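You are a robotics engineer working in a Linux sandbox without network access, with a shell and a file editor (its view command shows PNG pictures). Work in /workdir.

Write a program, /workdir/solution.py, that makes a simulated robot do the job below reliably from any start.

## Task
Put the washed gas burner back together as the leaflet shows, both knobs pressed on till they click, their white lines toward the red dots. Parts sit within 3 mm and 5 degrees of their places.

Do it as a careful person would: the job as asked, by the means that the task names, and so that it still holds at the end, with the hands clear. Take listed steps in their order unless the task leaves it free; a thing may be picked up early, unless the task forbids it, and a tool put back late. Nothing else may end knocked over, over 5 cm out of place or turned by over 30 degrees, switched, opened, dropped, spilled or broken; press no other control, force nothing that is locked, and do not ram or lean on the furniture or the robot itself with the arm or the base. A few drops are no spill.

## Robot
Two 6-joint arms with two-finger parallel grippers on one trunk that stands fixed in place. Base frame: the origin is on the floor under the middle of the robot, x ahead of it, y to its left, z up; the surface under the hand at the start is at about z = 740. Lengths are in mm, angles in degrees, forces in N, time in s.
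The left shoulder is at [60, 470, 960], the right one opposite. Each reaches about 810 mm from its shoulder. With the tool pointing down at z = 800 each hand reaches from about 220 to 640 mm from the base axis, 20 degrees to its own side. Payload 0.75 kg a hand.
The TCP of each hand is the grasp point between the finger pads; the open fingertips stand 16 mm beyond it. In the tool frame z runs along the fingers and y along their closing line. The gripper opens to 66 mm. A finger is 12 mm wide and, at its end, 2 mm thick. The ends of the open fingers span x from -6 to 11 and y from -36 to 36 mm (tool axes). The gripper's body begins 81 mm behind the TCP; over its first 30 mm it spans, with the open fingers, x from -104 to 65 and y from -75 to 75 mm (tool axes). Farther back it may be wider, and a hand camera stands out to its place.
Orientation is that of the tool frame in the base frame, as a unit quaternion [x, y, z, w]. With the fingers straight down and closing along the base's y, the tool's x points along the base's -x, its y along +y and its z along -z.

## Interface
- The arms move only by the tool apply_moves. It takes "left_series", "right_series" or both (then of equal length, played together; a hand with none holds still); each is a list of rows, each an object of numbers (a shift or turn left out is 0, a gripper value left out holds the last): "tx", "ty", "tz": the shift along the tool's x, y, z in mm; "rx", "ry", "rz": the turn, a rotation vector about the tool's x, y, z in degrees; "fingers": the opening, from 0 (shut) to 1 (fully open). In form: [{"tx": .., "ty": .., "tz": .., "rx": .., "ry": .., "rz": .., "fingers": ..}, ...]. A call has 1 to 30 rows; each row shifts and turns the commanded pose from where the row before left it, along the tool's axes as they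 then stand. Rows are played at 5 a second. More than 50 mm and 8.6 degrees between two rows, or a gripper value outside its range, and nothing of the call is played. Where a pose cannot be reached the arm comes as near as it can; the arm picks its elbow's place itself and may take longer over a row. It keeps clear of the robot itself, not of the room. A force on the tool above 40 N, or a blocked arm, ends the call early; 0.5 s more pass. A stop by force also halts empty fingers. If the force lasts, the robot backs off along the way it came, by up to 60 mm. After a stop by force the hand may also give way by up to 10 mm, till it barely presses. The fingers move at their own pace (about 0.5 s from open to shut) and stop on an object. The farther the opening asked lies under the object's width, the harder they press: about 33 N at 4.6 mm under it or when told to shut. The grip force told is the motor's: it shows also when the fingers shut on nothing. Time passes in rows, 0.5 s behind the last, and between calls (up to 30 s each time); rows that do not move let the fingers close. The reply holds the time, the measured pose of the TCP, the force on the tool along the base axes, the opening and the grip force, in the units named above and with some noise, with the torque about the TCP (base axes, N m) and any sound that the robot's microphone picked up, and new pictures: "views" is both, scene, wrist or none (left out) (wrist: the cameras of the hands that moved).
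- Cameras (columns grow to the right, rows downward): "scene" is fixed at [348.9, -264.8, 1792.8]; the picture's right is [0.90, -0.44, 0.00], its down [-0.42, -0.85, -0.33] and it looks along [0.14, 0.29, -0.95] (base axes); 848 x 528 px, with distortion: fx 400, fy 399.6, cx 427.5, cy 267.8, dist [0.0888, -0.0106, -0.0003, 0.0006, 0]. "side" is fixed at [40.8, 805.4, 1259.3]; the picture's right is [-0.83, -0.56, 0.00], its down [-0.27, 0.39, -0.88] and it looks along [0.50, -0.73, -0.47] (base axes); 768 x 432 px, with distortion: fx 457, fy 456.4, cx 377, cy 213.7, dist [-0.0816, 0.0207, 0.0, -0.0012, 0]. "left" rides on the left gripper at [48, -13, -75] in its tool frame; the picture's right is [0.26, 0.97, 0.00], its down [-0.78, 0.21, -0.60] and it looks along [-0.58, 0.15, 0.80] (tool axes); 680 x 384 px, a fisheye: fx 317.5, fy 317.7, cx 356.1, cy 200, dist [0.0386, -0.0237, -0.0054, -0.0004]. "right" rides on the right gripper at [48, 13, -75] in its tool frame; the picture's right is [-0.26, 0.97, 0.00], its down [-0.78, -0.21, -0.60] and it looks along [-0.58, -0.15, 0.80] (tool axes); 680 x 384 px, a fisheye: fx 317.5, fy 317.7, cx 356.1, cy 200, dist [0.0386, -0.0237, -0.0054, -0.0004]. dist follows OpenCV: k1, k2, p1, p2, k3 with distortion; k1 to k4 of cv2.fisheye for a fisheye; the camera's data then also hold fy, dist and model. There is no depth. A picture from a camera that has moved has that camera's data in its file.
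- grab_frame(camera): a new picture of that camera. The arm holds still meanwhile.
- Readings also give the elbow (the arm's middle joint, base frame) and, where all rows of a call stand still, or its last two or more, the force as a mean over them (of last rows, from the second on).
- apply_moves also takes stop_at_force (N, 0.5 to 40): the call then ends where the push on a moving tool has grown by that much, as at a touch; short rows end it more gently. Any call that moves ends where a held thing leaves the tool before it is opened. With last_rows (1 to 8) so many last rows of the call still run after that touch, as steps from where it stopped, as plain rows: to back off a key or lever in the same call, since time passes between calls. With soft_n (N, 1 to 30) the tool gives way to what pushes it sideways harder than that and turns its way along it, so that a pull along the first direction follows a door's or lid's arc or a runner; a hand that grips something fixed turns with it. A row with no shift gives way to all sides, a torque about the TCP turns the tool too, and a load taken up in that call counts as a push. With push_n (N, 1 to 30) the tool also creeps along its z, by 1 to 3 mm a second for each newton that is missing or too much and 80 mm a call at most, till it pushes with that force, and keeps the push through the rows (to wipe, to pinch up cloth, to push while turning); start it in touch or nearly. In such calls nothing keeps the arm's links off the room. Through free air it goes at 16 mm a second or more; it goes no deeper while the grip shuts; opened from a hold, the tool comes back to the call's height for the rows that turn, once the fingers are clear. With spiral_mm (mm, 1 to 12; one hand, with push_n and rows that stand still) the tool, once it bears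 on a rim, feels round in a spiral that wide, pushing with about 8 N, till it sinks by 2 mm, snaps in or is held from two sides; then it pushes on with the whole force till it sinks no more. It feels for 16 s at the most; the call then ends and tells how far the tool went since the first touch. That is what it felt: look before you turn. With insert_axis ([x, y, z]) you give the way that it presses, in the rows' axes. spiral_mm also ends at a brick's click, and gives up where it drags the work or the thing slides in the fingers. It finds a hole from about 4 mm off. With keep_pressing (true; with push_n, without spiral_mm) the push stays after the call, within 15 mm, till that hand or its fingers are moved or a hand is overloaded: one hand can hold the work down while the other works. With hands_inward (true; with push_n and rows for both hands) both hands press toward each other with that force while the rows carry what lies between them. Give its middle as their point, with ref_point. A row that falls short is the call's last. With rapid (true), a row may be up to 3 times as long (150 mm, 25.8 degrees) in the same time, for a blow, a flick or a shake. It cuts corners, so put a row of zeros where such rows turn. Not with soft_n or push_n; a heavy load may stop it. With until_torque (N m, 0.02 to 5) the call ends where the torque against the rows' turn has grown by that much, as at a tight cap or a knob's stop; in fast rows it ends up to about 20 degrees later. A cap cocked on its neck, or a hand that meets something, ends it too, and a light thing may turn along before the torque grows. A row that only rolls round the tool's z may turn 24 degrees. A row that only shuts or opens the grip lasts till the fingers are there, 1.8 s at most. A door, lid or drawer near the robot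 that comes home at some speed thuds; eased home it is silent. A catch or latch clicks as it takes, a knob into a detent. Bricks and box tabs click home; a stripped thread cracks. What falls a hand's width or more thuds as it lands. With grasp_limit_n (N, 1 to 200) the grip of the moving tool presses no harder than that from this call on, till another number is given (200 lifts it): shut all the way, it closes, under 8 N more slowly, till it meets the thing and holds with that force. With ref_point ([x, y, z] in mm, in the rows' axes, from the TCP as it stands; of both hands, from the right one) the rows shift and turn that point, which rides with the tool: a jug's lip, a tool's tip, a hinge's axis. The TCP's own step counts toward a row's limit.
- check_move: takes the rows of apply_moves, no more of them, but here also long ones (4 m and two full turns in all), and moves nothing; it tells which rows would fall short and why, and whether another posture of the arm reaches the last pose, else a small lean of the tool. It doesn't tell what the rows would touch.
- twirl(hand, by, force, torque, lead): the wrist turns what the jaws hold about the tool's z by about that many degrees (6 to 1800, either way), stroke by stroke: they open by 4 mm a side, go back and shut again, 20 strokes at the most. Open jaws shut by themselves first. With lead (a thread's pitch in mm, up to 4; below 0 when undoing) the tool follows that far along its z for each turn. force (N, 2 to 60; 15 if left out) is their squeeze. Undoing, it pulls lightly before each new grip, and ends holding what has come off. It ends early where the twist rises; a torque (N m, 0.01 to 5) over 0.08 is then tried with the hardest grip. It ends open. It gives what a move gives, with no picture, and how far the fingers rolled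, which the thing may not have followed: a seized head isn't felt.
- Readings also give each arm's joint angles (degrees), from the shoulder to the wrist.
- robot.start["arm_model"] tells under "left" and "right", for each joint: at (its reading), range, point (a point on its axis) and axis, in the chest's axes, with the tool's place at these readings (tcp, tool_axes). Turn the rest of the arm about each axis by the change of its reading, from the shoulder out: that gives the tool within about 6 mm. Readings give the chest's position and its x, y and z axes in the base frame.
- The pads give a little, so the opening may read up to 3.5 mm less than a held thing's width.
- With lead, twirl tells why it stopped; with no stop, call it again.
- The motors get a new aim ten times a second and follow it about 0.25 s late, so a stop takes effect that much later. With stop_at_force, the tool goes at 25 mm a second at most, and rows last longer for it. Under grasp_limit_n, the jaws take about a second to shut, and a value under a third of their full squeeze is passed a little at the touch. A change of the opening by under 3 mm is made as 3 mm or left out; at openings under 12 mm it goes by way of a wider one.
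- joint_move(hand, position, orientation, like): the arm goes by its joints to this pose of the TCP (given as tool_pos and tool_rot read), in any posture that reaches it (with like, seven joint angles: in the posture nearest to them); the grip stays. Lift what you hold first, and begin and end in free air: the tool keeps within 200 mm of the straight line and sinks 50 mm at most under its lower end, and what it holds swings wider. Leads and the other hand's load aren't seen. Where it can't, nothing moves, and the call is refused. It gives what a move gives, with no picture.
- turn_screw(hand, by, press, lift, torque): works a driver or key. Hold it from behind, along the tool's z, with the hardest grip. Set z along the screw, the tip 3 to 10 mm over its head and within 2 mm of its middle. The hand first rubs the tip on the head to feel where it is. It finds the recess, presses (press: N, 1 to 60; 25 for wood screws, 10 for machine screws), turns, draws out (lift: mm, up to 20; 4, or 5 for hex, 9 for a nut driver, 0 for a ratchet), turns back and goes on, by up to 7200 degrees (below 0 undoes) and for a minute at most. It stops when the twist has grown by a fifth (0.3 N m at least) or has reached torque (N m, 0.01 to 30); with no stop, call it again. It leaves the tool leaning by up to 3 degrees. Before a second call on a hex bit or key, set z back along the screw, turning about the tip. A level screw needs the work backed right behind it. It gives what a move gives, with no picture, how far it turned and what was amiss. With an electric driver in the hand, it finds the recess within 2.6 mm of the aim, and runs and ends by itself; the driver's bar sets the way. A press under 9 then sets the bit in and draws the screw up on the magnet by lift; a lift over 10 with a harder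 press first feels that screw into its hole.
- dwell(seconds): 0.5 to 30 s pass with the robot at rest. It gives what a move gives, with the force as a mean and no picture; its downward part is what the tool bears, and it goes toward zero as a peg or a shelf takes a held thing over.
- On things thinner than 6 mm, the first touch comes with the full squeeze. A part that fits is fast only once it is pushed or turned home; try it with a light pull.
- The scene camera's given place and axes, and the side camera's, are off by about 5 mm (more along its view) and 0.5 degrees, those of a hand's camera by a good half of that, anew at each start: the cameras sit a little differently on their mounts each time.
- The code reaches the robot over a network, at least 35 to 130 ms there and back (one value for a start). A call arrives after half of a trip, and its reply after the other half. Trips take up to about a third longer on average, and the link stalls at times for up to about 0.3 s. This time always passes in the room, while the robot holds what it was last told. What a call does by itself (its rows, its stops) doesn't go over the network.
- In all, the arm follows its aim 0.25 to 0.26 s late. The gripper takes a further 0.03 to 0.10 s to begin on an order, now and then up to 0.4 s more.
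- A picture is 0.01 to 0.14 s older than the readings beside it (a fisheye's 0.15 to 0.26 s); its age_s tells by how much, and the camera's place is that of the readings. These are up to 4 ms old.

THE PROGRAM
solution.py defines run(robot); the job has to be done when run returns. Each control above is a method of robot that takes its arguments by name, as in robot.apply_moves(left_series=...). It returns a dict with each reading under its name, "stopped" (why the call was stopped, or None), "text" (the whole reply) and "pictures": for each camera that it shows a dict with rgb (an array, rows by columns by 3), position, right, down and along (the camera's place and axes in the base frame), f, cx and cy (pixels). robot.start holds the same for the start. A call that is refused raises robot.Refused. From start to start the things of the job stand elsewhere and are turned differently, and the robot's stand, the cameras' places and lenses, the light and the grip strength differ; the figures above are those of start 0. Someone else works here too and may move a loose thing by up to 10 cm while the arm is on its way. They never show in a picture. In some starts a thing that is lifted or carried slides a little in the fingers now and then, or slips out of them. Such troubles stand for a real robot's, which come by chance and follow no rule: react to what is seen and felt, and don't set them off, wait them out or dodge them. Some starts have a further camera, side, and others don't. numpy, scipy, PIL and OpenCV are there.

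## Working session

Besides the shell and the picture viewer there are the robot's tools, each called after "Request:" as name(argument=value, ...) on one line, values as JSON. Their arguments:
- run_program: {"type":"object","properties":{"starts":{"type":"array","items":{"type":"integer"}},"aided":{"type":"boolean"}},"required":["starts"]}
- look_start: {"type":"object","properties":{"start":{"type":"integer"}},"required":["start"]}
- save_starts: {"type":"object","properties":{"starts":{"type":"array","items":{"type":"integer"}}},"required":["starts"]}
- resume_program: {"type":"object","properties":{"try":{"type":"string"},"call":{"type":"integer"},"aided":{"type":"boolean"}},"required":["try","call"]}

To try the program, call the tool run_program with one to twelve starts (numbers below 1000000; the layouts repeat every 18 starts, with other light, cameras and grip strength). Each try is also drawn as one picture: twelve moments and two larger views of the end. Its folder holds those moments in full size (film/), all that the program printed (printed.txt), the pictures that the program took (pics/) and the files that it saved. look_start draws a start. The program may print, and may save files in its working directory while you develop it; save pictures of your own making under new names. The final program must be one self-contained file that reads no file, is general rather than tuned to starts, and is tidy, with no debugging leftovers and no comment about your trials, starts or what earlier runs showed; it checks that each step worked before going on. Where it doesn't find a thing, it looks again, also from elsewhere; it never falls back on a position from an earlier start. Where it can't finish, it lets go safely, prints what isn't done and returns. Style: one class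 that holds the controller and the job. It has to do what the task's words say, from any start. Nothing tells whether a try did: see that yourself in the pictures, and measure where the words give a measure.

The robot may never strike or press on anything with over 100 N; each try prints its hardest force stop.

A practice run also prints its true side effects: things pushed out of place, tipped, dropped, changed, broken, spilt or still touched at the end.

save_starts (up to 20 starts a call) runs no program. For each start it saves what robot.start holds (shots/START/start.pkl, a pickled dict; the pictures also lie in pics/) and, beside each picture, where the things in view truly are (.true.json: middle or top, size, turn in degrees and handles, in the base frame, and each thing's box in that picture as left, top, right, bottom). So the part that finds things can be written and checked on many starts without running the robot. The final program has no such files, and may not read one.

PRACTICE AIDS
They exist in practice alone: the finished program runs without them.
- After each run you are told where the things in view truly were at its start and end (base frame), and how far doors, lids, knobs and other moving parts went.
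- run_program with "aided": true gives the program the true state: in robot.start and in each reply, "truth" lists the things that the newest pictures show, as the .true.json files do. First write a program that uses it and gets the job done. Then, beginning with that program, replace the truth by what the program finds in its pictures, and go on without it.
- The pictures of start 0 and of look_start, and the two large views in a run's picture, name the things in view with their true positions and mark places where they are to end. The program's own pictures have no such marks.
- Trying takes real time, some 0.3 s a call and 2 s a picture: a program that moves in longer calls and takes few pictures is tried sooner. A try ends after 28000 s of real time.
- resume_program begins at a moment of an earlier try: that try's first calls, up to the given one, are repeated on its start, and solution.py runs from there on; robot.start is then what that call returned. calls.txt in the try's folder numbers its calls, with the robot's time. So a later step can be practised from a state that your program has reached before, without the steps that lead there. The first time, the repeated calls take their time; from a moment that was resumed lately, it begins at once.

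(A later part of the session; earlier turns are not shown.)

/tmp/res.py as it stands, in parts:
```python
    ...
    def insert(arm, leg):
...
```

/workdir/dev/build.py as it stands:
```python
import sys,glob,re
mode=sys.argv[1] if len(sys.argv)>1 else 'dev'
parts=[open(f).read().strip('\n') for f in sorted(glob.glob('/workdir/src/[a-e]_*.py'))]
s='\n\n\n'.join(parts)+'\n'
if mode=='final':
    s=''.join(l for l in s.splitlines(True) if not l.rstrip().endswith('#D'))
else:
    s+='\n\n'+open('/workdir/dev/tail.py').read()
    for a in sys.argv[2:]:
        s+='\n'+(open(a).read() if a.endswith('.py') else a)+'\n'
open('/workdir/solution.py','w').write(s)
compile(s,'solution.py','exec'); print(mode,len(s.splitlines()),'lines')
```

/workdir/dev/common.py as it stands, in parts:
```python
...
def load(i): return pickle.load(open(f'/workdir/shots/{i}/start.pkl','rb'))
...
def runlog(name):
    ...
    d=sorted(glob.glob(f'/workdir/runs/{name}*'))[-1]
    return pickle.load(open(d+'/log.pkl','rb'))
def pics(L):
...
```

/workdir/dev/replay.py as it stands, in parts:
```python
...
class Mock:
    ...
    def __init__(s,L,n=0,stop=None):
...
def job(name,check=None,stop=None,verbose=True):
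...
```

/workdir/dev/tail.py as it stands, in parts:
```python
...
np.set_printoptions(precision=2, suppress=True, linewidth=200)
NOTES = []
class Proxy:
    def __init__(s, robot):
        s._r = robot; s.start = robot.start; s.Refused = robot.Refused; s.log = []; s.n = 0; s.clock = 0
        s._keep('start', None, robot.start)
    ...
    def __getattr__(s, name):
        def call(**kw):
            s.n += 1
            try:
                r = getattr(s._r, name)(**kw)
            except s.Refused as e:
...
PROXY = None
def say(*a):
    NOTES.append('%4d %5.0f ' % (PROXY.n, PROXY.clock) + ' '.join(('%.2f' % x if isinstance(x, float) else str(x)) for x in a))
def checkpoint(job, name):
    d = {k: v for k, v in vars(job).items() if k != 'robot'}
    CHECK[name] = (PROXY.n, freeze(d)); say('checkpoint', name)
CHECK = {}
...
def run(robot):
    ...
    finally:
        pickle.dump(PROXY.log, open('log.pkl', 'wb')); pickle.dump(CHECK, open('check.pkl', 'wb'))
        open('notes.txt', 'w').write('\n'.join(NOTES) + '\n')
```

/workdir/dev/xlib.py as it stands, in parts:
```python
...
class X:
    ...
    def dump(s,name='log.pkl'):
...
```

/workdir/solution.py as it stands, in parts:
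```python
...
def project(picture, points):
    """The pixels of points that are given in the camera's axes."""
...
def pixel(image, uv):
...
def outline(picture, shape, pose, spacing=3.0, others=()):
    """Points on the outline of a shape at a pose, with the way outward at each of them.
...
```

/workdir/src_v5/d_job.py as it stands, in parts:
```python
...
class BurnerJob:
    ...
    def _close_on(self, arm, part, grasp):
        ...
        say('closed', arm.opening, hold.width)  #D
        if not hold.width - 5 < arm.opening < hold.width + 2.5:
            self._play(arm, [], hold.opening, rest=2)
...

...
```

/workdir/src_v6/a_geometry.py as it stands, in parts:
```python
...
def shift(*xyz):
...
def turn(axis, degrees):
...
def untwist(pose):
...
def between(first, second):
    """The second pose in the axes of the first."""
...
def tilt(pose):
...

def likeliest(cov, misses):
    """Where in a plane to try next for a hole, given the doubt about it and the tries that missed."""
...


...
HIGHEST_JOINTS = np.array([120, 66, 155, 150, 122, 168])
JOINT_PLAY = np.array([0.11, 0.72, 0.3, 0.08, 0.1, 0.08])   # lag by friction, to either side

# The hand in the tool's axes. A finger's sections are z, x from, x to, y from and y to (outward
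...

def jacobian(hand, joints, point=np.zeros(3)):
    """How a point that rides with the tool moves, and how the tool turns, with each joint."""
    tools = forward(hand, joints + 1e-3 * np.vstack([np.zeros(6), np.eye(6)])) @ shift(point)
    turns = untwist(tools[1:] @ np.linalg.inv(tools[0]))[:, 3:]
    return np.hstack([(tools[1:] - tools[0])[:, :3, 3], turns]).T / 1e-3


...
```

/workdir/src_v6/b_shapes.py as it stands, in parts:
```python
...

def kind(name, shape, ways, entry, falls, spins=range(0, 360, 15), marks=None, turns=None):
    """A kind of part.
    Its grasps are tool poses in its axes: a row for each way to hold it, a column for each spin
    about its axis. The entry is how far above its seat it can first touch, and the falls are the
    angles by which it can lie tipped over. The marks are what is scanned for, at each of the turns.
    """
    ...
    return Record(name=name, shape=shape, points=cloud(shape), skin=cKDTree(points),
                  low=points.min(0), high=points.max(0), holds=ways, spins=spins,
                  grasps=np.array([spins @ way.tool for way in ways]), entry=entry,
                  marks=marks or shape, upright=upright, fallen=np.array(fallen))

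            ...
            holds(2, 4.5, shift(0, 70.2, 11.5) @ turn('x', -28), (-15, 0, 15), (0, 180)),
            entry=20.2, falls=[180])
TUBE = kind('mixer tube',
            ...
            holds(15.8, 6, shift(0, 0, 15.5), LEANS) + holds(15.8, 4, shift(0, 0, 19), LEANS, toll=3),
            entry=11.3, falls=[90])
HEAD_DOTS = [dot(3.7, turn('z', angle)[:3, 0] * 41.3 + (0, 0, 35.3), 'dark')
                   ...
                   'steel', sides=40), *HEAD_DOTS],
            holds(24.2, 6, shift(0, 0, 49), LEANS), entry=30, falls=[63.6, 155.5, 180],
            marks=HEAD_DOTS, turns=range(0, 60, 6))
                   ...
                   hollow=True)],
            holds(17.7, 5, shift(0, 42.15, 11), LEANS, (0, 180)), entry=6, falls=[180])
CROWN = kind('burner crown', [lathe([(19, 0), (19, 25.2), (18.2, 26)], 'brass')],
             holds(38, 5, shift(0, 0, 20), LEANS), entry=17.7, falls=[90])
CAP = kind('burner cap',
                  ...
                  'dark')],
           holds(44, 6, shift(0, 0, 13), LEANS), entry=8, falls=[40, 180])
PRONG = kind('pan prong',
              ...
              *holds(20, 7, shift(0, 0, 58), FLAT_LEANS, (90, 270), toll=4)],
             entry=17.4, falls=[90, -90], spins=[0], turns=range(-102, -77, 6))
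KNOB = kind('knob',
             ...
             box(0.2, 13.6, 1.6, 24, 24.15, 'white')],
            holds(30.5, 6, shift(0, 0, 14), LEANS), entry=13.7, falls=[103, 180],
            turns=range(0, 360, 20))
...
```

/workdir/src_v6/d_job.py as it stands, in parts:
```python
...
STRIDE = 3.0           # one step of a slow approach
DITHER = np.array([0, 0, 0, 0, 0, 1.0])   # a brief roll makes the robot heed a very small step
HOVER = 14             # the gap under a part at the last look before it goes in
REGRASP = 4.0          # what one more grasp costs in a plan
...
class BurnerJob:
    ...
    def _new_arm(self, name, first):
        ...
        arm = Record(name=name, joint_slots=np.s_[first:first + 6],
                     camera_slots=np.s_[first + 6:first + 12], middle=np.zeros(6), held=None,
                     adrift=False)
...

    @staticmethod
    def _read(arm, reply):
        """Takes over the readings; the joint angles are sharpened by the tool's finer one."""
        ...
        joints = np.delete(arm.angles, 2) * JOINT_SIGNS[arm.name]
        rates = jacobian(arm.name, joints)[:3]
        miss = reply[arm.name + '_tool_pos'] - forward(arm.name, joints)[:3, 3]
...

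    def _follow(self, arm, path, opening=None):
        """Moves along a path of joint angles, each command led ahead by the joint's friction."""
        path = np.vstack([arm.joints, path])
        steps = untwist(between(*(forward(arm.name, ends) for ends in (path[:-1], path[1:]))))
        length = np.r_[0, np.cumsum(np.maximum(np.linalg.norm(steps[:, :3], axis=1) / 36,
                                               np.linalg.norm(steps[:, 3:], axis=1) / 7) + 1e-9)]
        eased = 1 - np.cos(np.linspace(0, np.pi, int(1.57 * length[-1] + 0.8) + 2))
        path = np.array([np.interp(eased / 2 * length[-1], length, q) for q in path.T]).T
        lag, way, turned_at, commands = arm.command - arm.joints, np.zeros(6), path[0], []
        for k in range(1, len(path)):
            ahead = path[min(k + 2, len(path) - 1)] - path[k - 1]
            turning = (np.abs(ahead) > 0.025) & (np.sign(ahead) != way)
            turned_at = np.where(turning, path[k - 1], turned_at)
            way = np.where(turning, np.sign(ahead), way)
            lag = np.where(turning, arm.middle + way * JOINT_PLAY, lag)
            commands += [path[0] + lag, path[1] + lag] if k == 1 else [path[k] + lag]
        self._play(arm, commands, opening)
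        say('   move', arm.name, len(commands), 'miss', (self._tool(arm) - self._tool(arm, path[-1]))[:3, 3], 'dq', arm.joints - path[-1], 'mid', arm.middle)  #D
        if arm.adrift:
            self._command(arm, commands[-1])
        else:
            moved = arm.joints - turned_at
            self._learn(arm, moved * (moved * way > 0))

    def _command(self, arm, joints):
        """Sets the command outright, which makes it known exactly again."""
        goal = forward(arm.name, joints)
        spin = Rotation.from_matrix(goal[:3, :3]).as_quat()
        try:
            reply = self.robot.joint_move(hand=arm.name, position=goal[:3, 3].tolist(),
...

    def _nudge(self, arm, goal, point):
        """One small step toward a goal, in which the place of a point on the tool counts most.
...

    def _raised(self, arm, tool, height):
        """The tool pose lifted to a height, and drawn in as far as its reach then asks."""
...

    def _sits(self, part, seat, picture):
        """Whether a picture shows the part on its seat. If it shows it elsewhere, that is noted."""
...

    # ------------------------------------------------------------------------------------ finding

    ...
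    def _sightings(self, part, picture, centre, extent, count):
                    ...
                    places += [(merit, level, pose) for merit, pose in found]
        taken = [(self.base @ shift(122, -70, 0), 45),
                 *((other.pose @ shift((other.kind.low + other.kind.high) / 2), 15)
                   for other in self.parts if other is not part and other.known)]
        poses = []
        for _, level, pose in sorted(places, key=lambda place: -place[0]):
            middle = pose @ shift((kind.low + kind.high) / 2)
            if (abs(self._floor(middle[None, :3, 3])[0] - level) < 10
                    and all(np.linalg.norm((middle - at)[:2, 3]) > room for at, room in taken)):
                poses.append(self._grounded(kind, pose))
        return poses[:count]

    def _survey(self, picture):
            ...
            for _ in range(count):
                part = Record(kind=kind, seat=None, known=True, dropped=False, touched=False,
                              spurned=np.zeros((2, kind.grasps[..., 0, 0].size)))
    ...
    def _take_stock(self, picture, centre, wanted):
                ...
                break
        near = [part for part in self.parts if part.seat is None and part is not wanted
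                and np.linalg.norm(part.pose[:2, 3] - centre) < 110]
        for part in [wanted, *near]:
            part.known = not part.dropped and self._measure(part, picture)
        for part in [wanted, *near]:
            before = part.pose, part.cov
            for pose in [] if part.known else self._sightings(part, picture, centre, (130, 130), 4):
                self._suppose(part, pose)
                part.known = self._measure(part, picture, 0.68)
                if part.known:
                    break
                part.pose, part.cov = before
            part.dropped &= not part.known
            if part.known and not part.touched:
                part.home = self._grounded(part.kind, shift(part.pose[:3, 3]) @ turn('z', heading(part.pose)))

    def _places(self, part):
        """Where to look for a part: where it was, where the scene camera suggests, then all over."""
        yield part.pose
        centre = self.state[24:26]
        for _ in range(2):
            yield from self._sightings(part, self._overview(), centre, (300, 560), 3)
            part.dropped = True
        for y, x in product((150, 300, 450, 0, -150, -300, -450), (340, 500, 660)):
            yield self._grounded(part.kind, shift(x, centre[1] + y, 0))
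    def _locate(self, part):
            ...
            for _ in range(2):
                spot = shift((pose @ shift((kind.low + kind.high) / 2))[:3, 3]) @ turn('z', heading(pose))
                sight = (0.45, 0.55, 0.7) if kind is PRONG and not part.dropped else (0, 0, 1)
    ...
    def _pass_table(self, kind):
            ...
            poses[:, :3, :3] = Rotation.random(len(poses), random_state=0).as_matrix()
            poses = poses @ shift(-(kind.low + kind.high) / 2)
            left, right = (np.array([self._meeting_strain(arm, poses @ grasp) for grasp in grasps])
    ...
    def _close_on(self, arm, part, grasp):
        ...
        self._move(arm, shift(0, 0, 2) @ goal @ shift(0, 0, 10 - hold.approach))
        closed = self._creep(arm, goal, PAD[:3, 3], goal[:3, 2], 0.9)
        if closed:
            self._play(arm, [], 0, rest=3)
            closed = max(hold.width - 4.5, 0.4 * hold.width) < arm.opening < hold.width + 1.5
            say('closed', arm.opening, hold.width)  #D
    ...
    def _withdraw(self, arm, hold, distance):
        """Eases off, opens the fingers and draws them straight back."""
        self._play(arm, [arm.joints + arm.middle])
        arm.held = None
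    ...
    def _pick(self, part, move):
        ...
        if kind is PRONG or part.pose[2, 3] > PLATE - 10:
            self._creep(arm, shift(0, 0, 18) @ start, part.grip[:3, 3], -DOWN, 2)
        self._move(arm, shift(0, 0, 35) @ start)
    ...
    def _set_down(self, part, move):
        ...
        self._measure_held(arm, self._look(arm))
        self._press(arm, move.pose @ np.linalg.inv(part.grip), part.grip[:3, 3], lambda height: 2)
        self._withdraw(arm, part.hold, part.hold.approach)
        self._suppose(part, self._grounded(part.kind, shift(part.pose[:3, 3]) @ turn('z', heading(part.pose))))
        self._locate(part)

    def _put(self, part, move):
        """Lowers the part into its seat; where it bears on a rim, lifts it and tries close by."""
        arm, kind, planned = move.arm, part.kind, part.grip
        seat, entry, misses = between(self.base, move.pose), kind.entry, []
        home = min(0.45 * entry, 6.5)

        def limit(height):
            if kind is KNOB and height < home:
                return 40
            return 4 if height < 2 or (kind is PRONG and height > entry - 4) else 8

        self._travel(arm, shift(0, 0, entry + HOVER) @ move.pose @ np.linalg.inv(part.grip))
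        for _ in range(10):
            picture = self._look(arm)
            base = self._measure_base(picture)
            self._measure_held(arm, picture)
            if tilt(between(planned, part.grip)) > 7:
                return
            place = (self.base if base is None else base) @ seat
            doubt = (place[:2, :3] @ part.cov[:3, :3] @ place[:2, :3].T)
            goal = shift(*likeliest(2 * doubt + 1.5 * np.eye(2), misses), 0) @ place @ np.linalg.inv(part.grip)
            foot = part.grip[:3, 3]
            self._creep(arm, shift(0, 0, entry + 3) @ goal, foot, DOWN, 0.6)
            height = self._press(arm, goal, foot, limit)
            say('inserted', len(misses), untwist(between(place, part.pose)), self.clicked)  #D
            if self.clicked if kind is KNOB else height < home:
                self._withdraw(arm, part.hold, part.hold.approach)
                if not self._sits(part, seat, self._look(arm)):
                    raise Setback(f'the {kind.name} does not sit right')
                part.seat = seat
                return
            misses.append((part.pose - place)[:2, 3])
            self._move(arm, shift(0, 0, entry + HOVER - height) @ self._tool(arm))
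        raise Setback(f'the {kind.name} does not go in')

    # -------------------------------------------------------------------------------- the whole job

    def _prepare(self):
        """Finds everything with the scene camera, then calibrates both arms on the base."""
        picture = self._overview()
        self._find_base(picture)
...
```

```bash
cd /workdir && dev/x <<'E'
R=[r for f in sorted(glob.glob('/workdir/runs/018*/res.pkl')) for r in pickle.load(open(f,'rb'))]
for v in range(6):
    O=np.array([o for q,k,o in R if k==v]); e=np.hypot(O[...,0],O[...,1])
    good=e[:,2:-1]<0.7
    print(v,'rms/step',np.sqrt((e**2).mean(0)),'P<.8',(e[:,3:]<0.8).mean().round(2),'cond',(e[:,3:][good]<0.8).mean().round(2),'dz sd',np.diff(O[...,2]).std().round(2),'z',O[:,:,2].mean(0)[[0,1,2,8]],'push',np.percentile(O[:,2:,3],(5,50,95,100)))
for qq in sorted({tuple(q) for q,k,o in R}):
    O=np.array([o for q,k,o in R if tuple(q)==qq]); a=np.radians(20)
    rad=O[:,3:,0]*np.cos(a)+O[:,3:,1]*np.sin(a); tan=-O[:,3:,0]*np.sin(a)+O[:,3:,1]*np.cos(a)
    print(qq,'rad',rad.mean().round(2),rad.std().round(2),'tan',tan.mean().round(2),tan.std().round(2),np.diff(O[...,2]).std().round(2))
for q,k,o in R[:12]:
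    if k in(0,3): print(q,k); print(np.c_[o[:,:4],np.diff(o[:,4:],axis=0,prepend=o[:1,4:])])
E
```

```text
0 rms/step [1.13 1.2  1.07 1.33 1.19 1.17 1.18 1.17 0.95] P<.8 0.43 cond 0.76 dz sd 1.52 z [ -3.31  -6.32  -8.95 -27.65] push [1.5  2.7  3.77 4.6 ]
1 rms/step [1.44 1.37 0.89 0.96 1.28 1.17 1.04 1.3  1.08] P<.8 0.44 cond 0.66 dz sd 1.47 z [ -2.86  -5.82  -8.65 -26.76] push [0.93 2.6  3.87 4.5 ]
2 rms/step [1.36 1.22 1.23 1.37 1.07 1.24 1.24 1.17 1.21] P<.8 0.39 cond 0.54 dz sd 1.84 z [ -2.84  -6.41  -9.93 -28.71] push [0.23 2.   3.2  3.5 ]
3 rms/step [1.51 1.13 0.89 0.87 0.92 1.08 1.04 0.9  1.19] P<.8 0.47 cond 0.65 dz sd 1.32 z [ -1.69  -4.08  -5.7  -17.94] push [-0.33  2.5   3.8   4.3 ]
4 rms/step [1.45 1.17 1.11 1.22 1.12 0.94 0.9  0.94 0.93] P<.8 0.56 cond 0.75 dz sd 1.2 z [ -2.62  -6.19  -9.14 -26.97] push [1.4  3.   3.77 4.3 ]
5 rms/step [1.45 1.46 1.34 1.1  1.34 1.54 1.44 1.29 1.56] P<.8 0.28 cond 0.44 dz sd 1.81 z [ -3.65  -6.9   -9.44 -28.16] push [0.13 2.   3.3  4.2 ]
(20, 25, 90, -10, 40, 20) rad -0.07 0.88 tan 0.08 0.68 1.14
(20, 42, 63, 26, 46, 137) rad -0.19 0.95 tan 0.0 0.72 1.6
(20, 42, 65, 9, 75, -14) rad 0.04 0.97 tan -0.04 0.47 1.34
(20, 56, 47, -19, 27, 33) rad -0.08 0.84 tan 0.2 0.9 2.12
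[20, 56, 47, -19, 27, 33] 0
[[ -0.82   0.76  -2.11   1.2    0.     0.     0.     0.     0.     0.  ]
 [ -0.46   1.15  -3.8    2.3   -0.     0.2   -0.03   0.    -0.25  -0.3 ]
 [ -0.26   1.3   -7.58   3.    -0.     0.37  -0.03  -0.1   -0.24   0.2 ]
 [  0.19   1.78  -8.84   2.8   -0.01   0.14   0.07  -0.    -0.41   0.1 ]
 [ -1.47   2.04 -14.05   1.9    0.01   0.01   0.82   0.    -0.59   0.3 ]
 [ -1.45   1.95 -16.68   2.9   -0.01   0.22   0.03  -0.1   -0.18   0.  ]
 [  0.11   0.31 -18.49   3.1   -0.21   0.26   0.01  -0.    -0.58   0.1 ]
 [ -0.12  -0.07 -23.58   2.1   -0.03   0.4    0.07  -0.09  -0.23   0.1 ]
 [ -0.21  -0.19 -27.77   2.5    0.     0.37   0.    -0.2   -0.19   0.2 ]]
[20, 56, 47, -19, 27, 33] 3
[[-0.11 -0.98  2.95 -2.2   0.    0.    0.    0.    0.    0.  ]
 [ 0.09 -1.21  3.18 -1.4  -0.   -0.03  0.07 -0.2  -0.12  0.3 ]
 [ 0.42 -0.76  3.68 -1.6   0.07  0.01  0.03 -0.49 -0.19  0.6 ]
 [ 0.38  0.48  3.76 -0.8   0.11  0.01  0.07 -0.31 -0.22  0.3 ]
 [-0.2   0.15  0.67 -2.   -0.    0.01  0.57 -0.4  -0.52  0.4 ]
 [-0.18  0.17  0.77 -1.   -0.01 -0.03  0.08 -0.   -0.11  0.  ]
 [ 0.12  0.88  1.54 -0.5   0.02 -0.03  0.05  0.   -0.26  0.  ]
 [ 0.01  1.03 -0.78 -0.2  -0.02  0.06  0.42 -0.2  -0.6   0.2 ]
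 [-1.12  0.17 -4.98 -0.6  -0.05  0.    0.67 -0.2  -0.43  0.2 ]]
[20, 42, 63, 26, 46, 137] 3
[[ -1.09  -0.31  -4.72   1.2    0.     0.     0.     0.     0.     0.  ]
 [ -0.81  -0.22  -4.7    2.2    0.02  -0.03   0.09   0.01  -0.2    0.  ]
 [ -0.32   0.31  -4.69   2.3    0.03   0.05  -0.01   0.11  -0.19  -0.2 ]
 [ -0.39   0.49  -5.78   2.3   -0.02   0.1    0.04   0.19  -0.07  -0.3 ]
 [ -0.27   0.82  -9.07   3.1    0.02   0.35  -0.05   0.11  -0.15  -0.2 ]
 [  0.08  -0.02 -10.28   2.9   -0.12   0.1    0.05   0.19  -0.07  -0.3 ]
 [  0.76  -0.22 -11.73   2.6   -0.02   0.07   0.26   0.2   -0.52  -0.3 ]
 [  0.74  -0.54 -13.64   2.3   -0.01   0.15   0.04  -0.01  -0.09   0.  ]
 [  1.52  -0.03 -13.83   3.6    0.08  -0.     0.15   0.    -0.5    0.  ]]
[20, 42, 63, 26, 46, 137] 0
[[ -0.39   1.67   0.21   3.4    0.     0.     0.     0.     0.     0.  ]
 [ -1.32   1.56  -4.3    3.5    0.01   0.13   0.62   0.3   -0.59  -0.5 ]
 [ -0.67   0.88  -6.12   3.5    0.01   0.02   0.35  -0.09  -0.61   0.2 ]
 [ -0.92   0.56  -9.59   2.9   -0.02   0.18   0.33   0.19  -0.4   -0.5 ]
 [ -0.57  -0.82 -12.96   3.7   -0.14   0.23   0.21   0.19  -0.28  -0.3 ]
 [ -0.79  -0.96 -18.54   2.2   -0.     0.52   0.02   0.1   -0.19  -0.2 ]
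 [  1.83  -1.04 -21.51   2.1    0.03   0.29   0.26   0.11  -1.22  -0.1 ]
 [  0.29  -0.6  -24.77   1.8   -0.01   0.03   0.65   0.69  -0.48  -0.7 ]
 [  0.77  -0.53 -25.95   3.2    0.02   0.07   0.17   0.11  -0.41  -0.2 ]]
```

```bash
cd /workdir && dev/x <<'E'
import re
for r in ('017_start0','017_start5'):
    M=[(int(m.group(1)),*map(float,m.group(2).split()),*map(float,m.group(3).split())) for m in re.finditer(r'move \w+ (\d+) miss \[([^\]]*)\] dq \[([^\]]*)\]',open(f'/workdir/runs/{r}/notes.txt').read())]
    M=np.array(M)
    for m in (M[M[:,0]<8],M[M[:,0]>=8]):
        print(len(m),'rms',np.sqrt((m[:,1:]**2).mean(0)),'z pct',np.percentile(m[:,3],(0,5,50,95,100)),'xy max',np.hypot(m[:,1],m[:,2]).max())
E
cd dev; cat > t_fr2.py <<'E'
from lib import *
for name in ('cmd17_0','cmd17_5'):
  for j in range(1,6):
    X=[];Y=[]
    for hand in ('left','right'):
        C=[c for c in pickle.load(open(name+'.pkl','rb')) if c[1]==hand]
        for a,b in zip(C,C[1:]):
            i,h,Q,q,r=b
            if len(Q)<4 or b[0]-a[0]>40: continue
            d=np.diff(Q[:,j]); d=d[np.abs(d)>1e-6]
            if len(d)<2: continue
            s=np.sign(d[-1]); run=0
            for x in d[::-1]:
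                if np.sign(x)!=s: break
                run+=abs(x)
            if run<(3 if j in(1,2) else 1) or len(Q)==31 or abs(Q[-1][j]-q[j])>4: continue
            g=jacobian(h,q,np.array([0,0,-110.]))[2]   # mm per degree
            X.append([g[j],s,s*abs(g[j])]); Y.append(Q[-1][j]-q[j])
    X,Y=np.array(X),np.array(Y)
    for cols in ([0,1],[0,1,2]):
        b=np.linalg.lstsq(X[:,cols],Y,rcond=None)[0]; print(name,j,len(Y),b.round(3).tolist(),(Y-X[:,cols]@b).std().round(2),'g range',np.percentile(X[:,0],(5,95)))
E
python t_fr2.py
```

```text
86 rms [1.21 1.08 3.14 0.14 0.34 0.45 0.37 0.31 0.48] z pct [-10.04  -6.35  -0.42   4.74   8.73] xy max 3.7794311741318958
85 rms [1.66 1.77 3.81 0.22 0.52 0.58 0.43 0.45 0.46] z pct [-12.29  -5.74  -0.18   5.9    9.05] xy max 6.10708604819025
15 rms [1.25 0.96 3.31 0.05 0.34 0.41 0.21 0.31 0.32] z pct [-6.68 -4.91 -2.4   1.79  4.44] xy max 3.4846233655877357
272 rms [1.77 1.4  4.34 0.16 0.63 0.39 0.32 0.34 0.36] z pct [-11.39  -8.72   0.9    6.32   8.59] xy max 6.92275234281857
cmd17_0 1 100 [0.148, 0.845] 0.33 g range [-10.69  -5.55]
cmd17_0 1 100 [0.148, -0.244, 0.126] 0.27 g range [-10.69  -5.55]
cmd17_0 2 78 [0.061, 0.451] 0.45 g range [-6.34 -4.65]
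cmd17_0 2 78 [0.06, 0.171, 0.049] 0.45 g range [-6.34 -4.65]
cmd17_0 3 87 [0.5, 0.04] 0.32 g range [-0.76  0.79]
cmd17_0 3 87 [0.525, 0.062, -0.074] 0.32 g range [-0.76  0.79]
cmd17_0 4 135 [0.274, 0.143] 0.33 g range [-1.11  0.88]
cmd17_0 4 135 [0.278, 0.181, -0.064] 0.33 g range [-1.11  0.88]
cmd17_0 5 113 [0.0, 0.132] 0.38 g range [0. 0.]
cmd17_0 5 113 [0.0, 0.132, 0.0] 0.38 g range [0. 0.]
cmd17_5 1 216 [0.105, 0.597] 0.21 g range [-10.86  -3.99]
cmd17_5 1 216 [0.126, 0.02, 0.084] 0.15 g range [-10.86  -3.99]
cmd17_5 2 172 [0.088, 0.383] 0.24 g range [-6.03 -4.79]
cmd17_5 2 172 [0.086, -0.202, 0.108] 0.24 g range [-6.03 -4.79]
cmd17_5 3 207 [0.079, 0.109] 0.2 g range [-0.5   0.49]
cmd17_5 3 207 [0.021, 0.065, 0.183] 0.2 g range [-0.5   0.49]
cmd17_5 4 235 [0.145, 0.181] 0.23 g range [-0.93  0.45]
cmd17_5 4 235 [0.092, 0.113, 0.184] 0.23 g range [-0.93  0.45]
cmd17_5 5 221 [0.0, 0.114] 0.25 g range [0. 0.]
cmd17_5 5 221 [0.0, 0.114, 0.0] 0.25 g range [0. 0.]
```

```bash
cd /workdir && python - <<'E'
import re
p='src/a_geometry.py'; s=open(p).read()
s=s.replace('''JOINT_PLAY = np.array([0.11, 0.72, 0.3, 0.08, 0.1, 0.08])   # lag by friction, to either side
''','''JOINT_SAG = np.array([0, 0.135, 0.075, 0.25, 0.2, 0])        # per mm that a degree lifts the hand
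JOINT_PLAY = np.array([0.1, 0.05, 0.36, 0.1, 0.13, 0.1])     # friction, to either side
JOINT_DRAG = np.array([0, 0.085, 0, 0, 0, 0])                # more friction, per mm as above
''')
s=s.replace('''def jacobian(hand, joints, point=np.zeros(3)):
    """How a point that rides with the tool moves, and how the tool turns, with each joint."""
    tools = forward(hand, joints + 1e-3 * np.vstack([np.zeros(6), np.eye(6)])) @ shift(point)
    turns = untwist(tools[1:] @ np.linalg.inv(tools[0]))[:, 3:]
    return np.hstack([(tools[1:] - tools[0])[:, :3, 3], turns]).T / 1e-3
''','''def jacobian(hand, joints, depth=0):
    """How far a point on the tool's axis moves along x, y and z for a degree of each joint."""
    tools = forward(hand, joints[..., None, :] + 1e-3 * np.vstack([np.zeros(6), np.eye(6)]))
    points = (tools @ (0, 0, depth, 1))[..., :3]
    return np.swapaxes(points[..., 1:, :] - points[..., :1, :], -1, -2) / 1e-3


def lags(hand, joints):
    """By how much the commands lead the joints for the arm's weight, and for their friction."""
    levers = jacobian(hand, joints, -110)[..., 2, :]
    return JOINT_SAG * levers, JOINT_PLAY + JOINT_DRAG * np.abs(levers)
''')
open(p,'w').write(s)

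p='src/d_job.py'; s=open(p).read()
s=s.replace('''DITHER = np.array([0, 0, 0, 0, 0, 1.0])   # a brief roll makes the robot heed a very small step
HOVER = 14 ''','''HOVER = 16 ''')
s=s.replace("rates = jacobian(arm.name, joints)[:3]","rates = jacobian(arm.name, joints)")
s=s.replace("middle=np.zeros(6)","bias=np.zeros(6)")
a=s.index("    @staticmethod\n    def _learn"); b=s.index("    def _command(")
s=s[:a]+'''    def _follow(self, arm, path, opening=None):
        """Moves along a path of joint angles, each command led ahead by the joint's lag.

        What is left of the lag at the end goes into the arm's bias for the next moves.
        """
        path = np.vstack([arm.joints, path])
        steps = untwist(between(*(forward(arm.name, ends) for ends in (path[:-1], path[1:]))))
        length = np.r_[0, np.cumsum(np.maximum(np.linalg.norm(steps[:, :3], axis=1) / 36,
                                               np.linalg.norm(steps[:, 3:], axis=1) / 7) + 1e-9)]
        eased = 1 - np.cos(np.linspace(0, np.pi, int(1.57 * length[-1] + 0.8) + 2))
        path = np.array([np.interp(eased / 2 * length[-1], length, q) for q in path.T]).T
        sags, plays = lags(arm.name, path)
        lead, way, turned_at, commands = arm.command - path[0] - sags[0], np.zeros(6), path[0], []
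        for k in range(1, len(path)):
            ahead = path[min(k + 2, len(path) - 1)] - path[k - 1]
            turning = (np.abs(ahead) > 0.025) & (np.sign(ahead) != way)
            turned_at = np.where(turning, path[k - 1], turned_at)
            way = np.where(turning, np.sign(ahead), way)
            lead = np.where(way, arm.bias + way * plays[k], lead)
            commands += [path[n] + sags[n] + lead for n in range(k - (k == 1), k + 1)]
        self._play(arm, commands, opening)
        say('   move', arm.name, len(commands), 'miss', (self._tool(arm) - self._tool(arm, path[-1]))[:3, 3], 'dq', arm.joints - path[-1], 'mid', arm.bias)  #D
        if arm.adrift:
            self._command(arm, commands[-1])
        else:
            slid = (arm.joints - turned_at) * way > 0.3
            arm.bias = arm.bias + 0.4 * slid * np.clip(path[-1] - arm.joints, -0.6, 0.6)

'''+s[b:]
a=s.index("    def _nudge("); b=s.index("    def _raised(")
s=s[:a]+'''    def _creep(self, arm, goal, point, way, force=None):
        """Moves a point that rides with the tool along a line to its goal, in corrected steps.

        It gives up where something holds it back. Given a force for each distance from the goal,
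        it goes on till it presses that hard or clicks. Returns the way that the point took.
        """
        tool, misses, stalled = self._tool(arm), [self._miss(arm, goal, point)], 0.0
        sag, play = lags(arm.name, arm.joints)
        pace = self._joints(arm, shift(STRIDE * way) @ tool) - arm.joints
        sense = np.sign(pace) * (np.abs(pace) > 0.04) * (0, 1, 1, 0, 0, 0)
        loose = sense * (arm.joints + sag + arm.bias - arm.command) + 0.75 * play
        command, self.clicked = arm.command + sense * np.maximum(loose, 0), False
        for _ in range(50):
            ahead = misses[-1] @ way
            if self.clicked or ahead < (-10 if force else 0.9):
                break
            stride = STRIDE if force else np.clip(ahead, 1.5, STRIDE)
            step = stride * way + 0.45 * (misses[-1] - ahead * way) * (stalled < 6)
            command = backward(arm.name, shift(step) @ forward(arm.name, command))
            self._play(arm, [command], rest=0)
            misses.append(self._miss(arm, goal, point))
            stalled = max(stalled + stride - 1.5 * (ahead - misses[-1] @ way), 0)
            say('   creep', -misses[-1], 'stalled', float(stalled), 'push', arm.push)  #D
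            limit = force(misses[-1] @ way) if force else 7
            if stalled > 6 + 1.5 * limit or stalled > 2 and arm.push > limit:
                break
        return -np.array(misses)

'''+s[b:]

# sits
a=s.index("    def _sits("); b=s.index("    # ------------------------------------------------------------------------------------ finding")
s=s[:a]+'''    def _measure_placed(self, part, seat, picture):
        """Measures a part that was let go on its seat. Returns whether the picture shows it."""
        kind = part.kind
        self._measure_base(picture)
        place, screens = self.base @ seat, self._screens(part)
        if kind not in KEYED:
            place = place @ turn('z', heading(between(place, part.pose)))
        part.pose, part.cov = place @ shift(0, 0, 3), spread([4, 4, 5, 5, 5, 5])
        best = fit(picture, kind.shape, place, spread([1, 1, 0.7, 1, 1, 2]), None, screens)
        steady = best.quality  #D
        astray = hunt(picture, kind.shape, part.pose, part.cov, screens)
        if astray.quality > best.quality + 0.15 and astray.count > 0.6 * best.count:
            best = astray
        say('placed', kind.name, steady, best.quality, best.count, untwist(between(place, best.pose)))  #D
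        shown = best.quality > 0.55 and best.count > 20
        if shown:
            part.pose = best.pose
        return shown

    def _sits(self, part, seat):
        """Whether the part, as last measured, is down on its seat: one that is cocked stands proud."""
        off, points = between(self.base @ seat, part.pose), part.kind.points
        rise = (apply(off, points) - points)[:, 2].max()
        say('sits', float(rise), off[:3, 3], float(tilt(off)), heading(off))  #D
        return (rise < 3.5 and np.hypot(*off[:2, 3]) < 6 and tilt(off) < 6
                and (part.kind not in KEYED or abs(heading(off)) < 4.5))

'''+s[b:]

s=s.replace('''        closed = self._creep(arm, goal, PAD[:3, 3], goal[:3, 2], 0.9)
''','''        closed = np.linalg.norm(self._creep(arm, goal, PAD[:3, 3], goal[:3, 2])[-1]) < 4.5
''')
s=s.replace("< hold.width + 1.5","< hold.width + 2.5")
s=s.replace("self._play(arm, [arm.joints + arm.middle])","self._play(arm, [arm.joints + lags(arm.name, arm.joints)[0] + arm.bias])")
s=s.replace("part.grip[:3, 3], -DOWN, 2)","part.grip[:3, 3], -DOWN)")
s=s.replace("self._press(arm, move.pose @ np.linalg.inv(part.grip), part.grip[:3, 3], lambda height: 2)",
 "self._creep(arm, move.pose @ np.linalg.inv(part.grip), part.grip[:3, 3], DOWN, lambda _: 5)")
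a=s.index("    def _put("); b=s.index("    # -------------------------------------------------------------------------------- the whole job")
s=s[:a]+'''    def _put(self, part, move):
        """Lowers the part into its seat; where it bears on a rim, lifts it and tries close by."""
        arm, kind, planned = move.arm, part.kind, part.grip
        seat, above, misses = between(self.base, move.pose), shift(0, 0, kind.entry + HOVER), []

        def force(height):
            if kind is KNOB and height < kind.entry - 5:
                return 30
            return 10 if 2.5 < height < kind.rim - 3 else 5.5

        self._travel(arm, above @ move.pose @ np.linalg.inv(part.grip))
        for _ in range(10):
            self._sight(arm)
            if tilt(between(planned, part.grip)) > 7:
                return
            place = self.base @ seat
            doubt = 2 * place[:2, :3] @ part.cov[:3, :3] @ place[:2, :3].T + np.eye(2)
            aim = likeliest(doubt, misses)
            goal = shift(*aim, 0) @ place @ np.linalg.inv(part.grip)
            self._move(arm, above @ goal)
            track = self._creep(arm, goal, part.grip[:3, 3], DOWN, force)
            say('inserted', len(misses), aim, untwist(between(place, part.pose)), self.clicked)  #D
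            part.clicked = self.clicked
            if part.clicked if kind is KNOB else track[-1, 2] < 3.5:
                self._sight(arm)
                if part.clicked or self._sits(part, seat):
                    self._withdraw(arm, part.hold, part.hold.approach)
                    if self._measure_placed(part, seat, self._look(arm)) and self._sits(part, seat):
                        part.seat = seat
                        return
                    raise Setback(f'the {kind.name} is not seen on its seat')
            misses.append(aim + track[np.argmax(track[:, 2] < track[-1, 2] + 2), :2])
            self._move(arm, above @ shift(0, 0, -track[-1, 2]) @ self._tool(arm))
        raise Setback(f'the {kind.name} does not go in')

    def _sight(self, arm):
        """Measures the base and the held part in one picture."""
        picture = self._look(arm)
        self._measure_base(picture)
        self._measure_held(arm, picture)

'''+s[b:]
open(p,'w').write(s)
E
grep -n "_measure_base\|middle" src/d_job.py
```

```text
348:    def _measure_base(self, picture, search=0):
403:                good += self._measure_base(self._look(arm), 70 if good < 4 else 0) is not None
444:        self._measure_base(picture)
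502:            middle = pose @ shift((kind.low + kind.high) / 2)
503:            if (abs(self._floor(middle[None, :3, 3])[0] - level) < 10
504:                    and all(np.linalg.norm((middle - at)[:2, 3]) > room for at, room in taken)):
825:        self._measure_base(picture)
```

```bash
cd /workdir && python - <<'E'
p='src/b_shapes.py'; s=open(p).read()
s=s.replace("def kind(name, shape, ways, entry, falls,","def kind(name, shape, ways, entry, guided, falls,")
s=s.replace('''about its axis. The entry is how far above its seat it can first touch, and the falls are the
    angles by which it can lie tipped over. The marks are what is scanned for, at each of the turns.''','''about its axis. At the entry's height above its seat it can first touch, and below the guided
    height it is surely in. The falls are the angles by which it can lie tipped over. The marks
    are what is scanned for, at each of the turns.''')
s=s.replace("entry=entry,\n                  marks","entry=entry,\n                  guided=guided, marks")
for a,b in (('entry=20.2,',5),('entry=11.3,',8.5),('entry=30,',4),('entry=6,',3),('entry=17.7,',14),('entry=8,',4.5),('entry=17.4,',14),('entry=13.7,',9)):
    assert a in s; s=s.replace(a,f'{a} guided={b},')
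open(p,'w').write(s)
p='src/d_job.py'; s=open(p).read()
s=s.replace('''            if kind is KNOB and height < kind.entry - 5:
                return 30
            return 10 if 2.5 < height < kind.rim - 3 else 5.5
''','''            if height > kind.guided:
                return 5.5
            return 30 if kind is KNOB else 10 if height > 2 else 5.5
''')
s=s.replace('''            self._sight(arm)
            if tilt(between(planned, part.grip)) > 7:
                return
            place = self.base @ seat
''','''            place = self._sight(arm) @ seat
            if tilt(between(planned, part.grip)) > 7:
                return
''')
s=s.replace('''        """Measures the base and the held part in one picture."""
        picture = self._look(arm)
        self._measure_base(picture)
        self._measure_held(arm, picture)
''','''        """Measures the base and the held part in one picture. Returns the base's pose in it."""
        picture = self._look(arm)
        base = self._measure_base(picture)
        self._measure_held(arm, picture)
        return self.base if base is None else base
''')
# stock
a=s.index("        near = [part for part in self.parts if part.seat is None and part is not wanted"); b=s.index("    def _places(")
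s=s[:a]+'''        near = [part for part in self.parts if part.seat is None and part is not wanted
                and np.linalg.norm(part.pose[:2, 3] - centre) < 110]
        near = [wanted, *(part for part in near if self._in_view(part, picture))]
        for part in near:
            part.known = not part.dropped and self._measure(part, picture)
        for part in near:
            before = part.pose, part.cov
            for pose in [] if part.known else self._sightings(part, picture, centre, (130, 130), 4):
                self._suppose(part, pose)
                part.known = self._measure(part, picture, 0.68) and self._vacant(part, part.pose)
                if part.known:
                    break
                part.pose, part.cov = before
            part.dropped &= not part.known
            if part.known and not part.touched:
                part.home = self._grounded(part.kind, upright(part.pose))

    def _in_view(self, part, picture):
        """Whether the picture would show enough of a part at its pose to measure it."""
        points = outline(picture, part.kind.shape, part.pose, 3, self._screens(part)).points
        uv = project(picture, apply(between(picture.pose, part.pose), points))
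        return pixel(picture.free, uv).sum() > 28

'''+s[b:]
s=s.replace('''        taken = [(self.base @ shift(122, -70, 0), 45),
                 *((other.pose @ shift((other.kind.low + other.kind.high) / 2), 15)
                   for other in self.parts if other is not part and other.known)]
        poses = []
        for _, level, pose in sorted(places, key=lambda place: -place[0]):
            middle = pose @ shift((kind.low + kind.high) / 2)
            if (abs(self._floor(middle[None, :3, 3])[0] - level) < 10
                    and all(np.linalg.norm((middle - at)[:2, 3]) > room for at, room in taken)):
                poses.append(self._grounded(kind, pose))
        return poses[:count]
''','''        poses = [self._grounded(kind, pose)
                 for _, level, pose in sorted(places, key=lambda place: -place[0])
                 if abs(self._floor(apply(pose, kind.middle))[0] - level) < 10
                 and self._vacant(part, pose)]
        return poses[:count]

    def _vacant(self, part, pose):
        """Whether a part could be at a pose, as nothing else is known to be there."""
        middle = apply(pose, part.kind.middle)
        taken = [(apply(self.base, GAS_INLET[0].points.mean(0)[None]), 45),
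                 *((apply(other.pose, other.kind.middle), 15)
                   for other in self.parts if other is not part and other.known)]
        return all(np.linalg.norm((middle - at)[0, :2]) > room for at, room in taken)
''')
s=s.replace("spot = shift((pose @ shift((kind.low + kind.high) / 2))[:3, 3]) @ turn('z', heading(pose))","spot = upright(pose @ shift(kind.middle[0]))")
s=s.replace("poses = poses @ shift(-(kind.low + kind.high) / 2)","poses = poses @ shift(-kind.middle[0])")
s=s.replace("self._grounded(part.kind, shift(part.pose[:3, 3]) @ turn('z', heading(part.pose))))","self._grounded(part.kind, upright(part.pose)))")
s=s.replace('''                    self._locate(part)
                for _ in range(12):''','''                    self._locate(part)
                    if part.touched and (part.clicked or kind is not KNOB) and self._sits(part, seat):
                        part.seat = seat
                        return
                for _ in range(12):''')
s=s.replace("dropped=False, touched=False,","dropped=False, touched=False, clicked=False,")
open(p,'w').write(s)
p='src/b_shapes.py'; s=open(p).read()
s=s.replace("low=points.min(0), high=points.max(0), holds=ways,","low=points.min(0), high=points.max(0), middle=np.array([points.min(0) + points.max(0)]) / 2, holds=ways,")
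open(p,'w').write(s)
p='src/a_geometry.py'; s=open(p).read()
s=s.replace('''def likeliest(''','''def upright(pose):
    return shift(pose[:3, 3]) @ turn('z', heading(pose))


def likeliest(''')
open(p,'w').write(s)
E
sed -n '/def _take_stock/,/def _in_view/p' src/d_job.py; python dev/build.py dev && python -c "
import sys; sys.path.insert(0,'/workdir'); import solution" && python -m pyflakes solution.py 2>&1 | head
```

```text
    def _take_stock(self, picture, centre, wanted):
        """Measures the tray and the loose parts about a place, and seeks those that have gone."""
        nearest = int(np.argmin([np.linalg.norm(tray[:2, 3] - centre) for tray in self.trays]))
        for sigma in (10, 45):
            cov = spread([sigma, sigma, 0.3, 0.1, 0.1, 1.5])
            result = hunt(picture, TRAY, self.trays[nearest], cov, self._screens(TRAY))
            say('tray', result.quality, result.count, (result.pose - self.trays[nearest])[:2, 3])  #D
            if result.quality > 0.6 + sigma / 200 and result.count > 70:
                self.trays[nearest] = result.pose
                break
        near = [part for part in self.parts if part.seat is None and part is not wanted
                and np.linalg.norm(part.pose[:2, 3] - centre) < 110]
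        near = [wanted, *(part for part in near if self._in_view(part, picture))]
        for part in near:
            part.known = not part.dropped and self._measure(part, picture)
        for part in near:
            before = part.pose, part.cov
            for pose in [] if part.known else self._sightings(part, picture, centre, (130, 130), 4):
                self._suppose(part, pose)
                part.known = self._measure(part, picture, 0.68) and self._vacant(part, part.pose)
                if part.known:
                    break
                part.pose, part.cov = before
            part.dropped &= not part.known
            if part.known and not part.touched:
                part.home = self._grounded(part.kind, upright(part.pose))

    def _in_view(self, part, picture):
dev 1643 lines
python3.13: No module named pyflakes
```

```bash
cd /workdir && dev/x <<'E'
L=runlog('017_start0')
for i in (7,8,83,1116):
    for c,p in (L[i][2].get('pictures') or {}).items():
        a=cv2.imdecode(p['rgb'],cv2.IMREAD_UNCHANGED); b=np.array(Image.open(f'/workdir/runs/017_start0/pics/{i:03d}_{c}.png'))
        print(i,c,a.shape,b.shape,np.abs(a.astype(int)-b).max())
print(len(pickle.dumps([(n,k,{a:b for a,b in r.items() if a!='pictures'}) for n,k,r in L]))/1e6)
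E
free -m; df -h /workdir | tail -1
```

```text
               total        used        free      shared  buff/cache   available
Mem:            3984         381        3484          13         343        3603
Swap:              0           0           0
/dev/vda        252G  2.6G   79G   4% /Traceback (most recent call last):
  File "/workdir/dev/_x.py", line 5, in <module>
    a=cv2.imdecode(p['rgb'],cv2.IMREAD_UNCHANGED); b=np.array(Image.open(f'/workdir/runs/017_start0/pics/{i:03d}_{c}.png'))
                                                              ~~~~~~~~~~^^^^^^^^^^^^^^^^^^^^^^^^^^^^^^^^^^^^^^^^^^^^^^^^^^
    fp = builtins.open(filename, "rb")
FileNotFoundError: [Errno 2] No such file or directory: '/workdir/runs/017_start0/pics/008_right.png'
```

```bash
cd /workdir && ls runs/017_start0/pics | grep png | head -20 | tr '\n' ' '; head -12 runs/017_start0/calls.txt; dev/x <<'E'
L=runlog('017_start0')
print([(i,c) for i,c,p in pics(L)][:20])
print(len(pickle.dumps([(n,k,{a:b for a,b in r.items() if a!='pictures'}) for n,k,r in L]))/1e6)
E
```

```text
000_left.png 000_right.png 000_scene.png 000_side.png 007_scene.png 011_right.png 014_right.png 018_right.png 022_right.png 025_right.png 027_right.png 030_right.png 038_left.png 042_left.png 048_left.png 052_left.png 056_left.png 059_left.png 063_left.png 065_left.png 1 6.2 s apply_moves
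2 7.0 s joint_move
3 13.6 s apply_moves
4 14.4 s joint_move
5 14.5 s grab_frame
6 25.1 s apply_moves
7 27.1 s apply_moves
8 27.2 s grab_frame
9 30.9 s apply_moves
10 31.0 s grab_frame
11 38.0 s apply_moves
12 42.4 s apply_moves
[(0, 'scene'), (0, 'right'), (0, 'left'), (0, 'side'), (5, 'scene'), (8, 'right'), (10, 'right'), (13, 'right'), (16, 'right'), (18, 'right'), (20, 'right'), (22, 'right'), (28, 'left'), (31, 'left'), (35, 'left'), (38, 'left'), (41, 'left'), (43, 'left'), (46, 'left'), (48, 'left')]
4.721016
```

```bash
cd /workdir && python - <<'E'
p='dev/tail.py'; s=open(p).read()
s=s.replace("NOTES = []\n","NOTES = open('notes.txt', 'w', buffering=1) if os.path.basename(os.getcwd()) != 'workdir' else None\nLIMIT = 2100\nclass Log:\n    def __init__(s): s.f = open('log.pks', 'wb')\n    def append(s, x): pickle.dump(x, s.f); s.f.flush()\n")
s=s.replace("s.log = []","s.log = Log()")
s=s.replace("            s.n += 1\n","            s.n += 1\n            if s.clock > LIMIT: raise TimeoutError('dev limit')\n")
s=s.replace("NOTES.append('%4d %5.0f ' % (PROXY.n, PROXY.clock) + ' '.join(('%.2f' % x if isinstance(x, float) else str(x)) for x in a))","NOTES.write('%4d %5.0f ' % (PROXY.n, PROXY.clock) + ' '.join(('%.2f' % x if isinstance(x, float) else str(x)) for x in a) + '\\n')")
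s=s.replace("        pickle.dump(PROXY.log, open('log.pkl', 'wb')); pickle.dump(CHECK, open('check.pkl', 'wb'))\n        open('notes.txt', 'w').write('\\n'.join(NOTES) + '\\n')","        pickle.dump(CHECK, open('check.pkl', 'wb')); say('cpu', time.process_time())")
s=s.replace("if k != 'robot'}","if k != 'robot'}; d['pass_tables'] = {}")
open(p,'w').write(s)
p='dev/common.py'; s=open(p).read()
s=s.replace("    return pickle.load(open(d+'/log.pkl','rb'))","""    import os
    if os.path.exists(d+'/log.pkl'): return pickle.load(open(d+'/log.pkl','rb'))
    f=open(d+'/log.pks','rb'); L=[]
    try:
        while True: L.append(pickle.load(f))
    except (EOFError,pickle.UnpicklingError): return L""")
open(p,'w').write(s)
E
tail -22 dev/tail.py; python dev/build.py dev; cat > /tmp/smoke.py <<'E'
import sys; sys.path.insert(0,'/workdir/dev')
from replay import *
J,M=job('017_start0',verbose=False)
play(J._prepare); print(J.state, M.n)
E
cd dev && python /tmp/smoke.py
```

```text
    import io
    class P(pickle.Pickler):
        def persistent_id(s, o):
            for n, k in KINDS.items():
                if o is k: return n
    f = io.BytesIO(); P(f).dump(d); return f.getvalue()
def thaw(b):
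    import io
    class U(pickle.Unpickler):
        def persistent_load(s, n): return KINDS[n]
    return U(io.BytesIO(b)).load()
plain_run = run
main = plain_run
def run(robot):
    global PROXY
    PROXY = Proxy(robot)
    try:
        main(PROXY)
    except Exception:
        say(traceback.format_exc()); print(traceback.format_exc()[-700:])
    finally:
        pickle.dump(CHECK, open('check.pkl', 'wb')); say('cpu', time.process_time())
dev 1647 lines
[ -1.64  -0.16   0.45   2.61  -2.46  -1.21   1.94   2.28   0.19  -0.16   0.11   0.02   0.34   0.42  -0.49  -2.98   2.02  -4.14   1.29   0.     0.66  -0.23  -0.06  -0.15 545.16  63.55 809.99
  -1.83] 46
```

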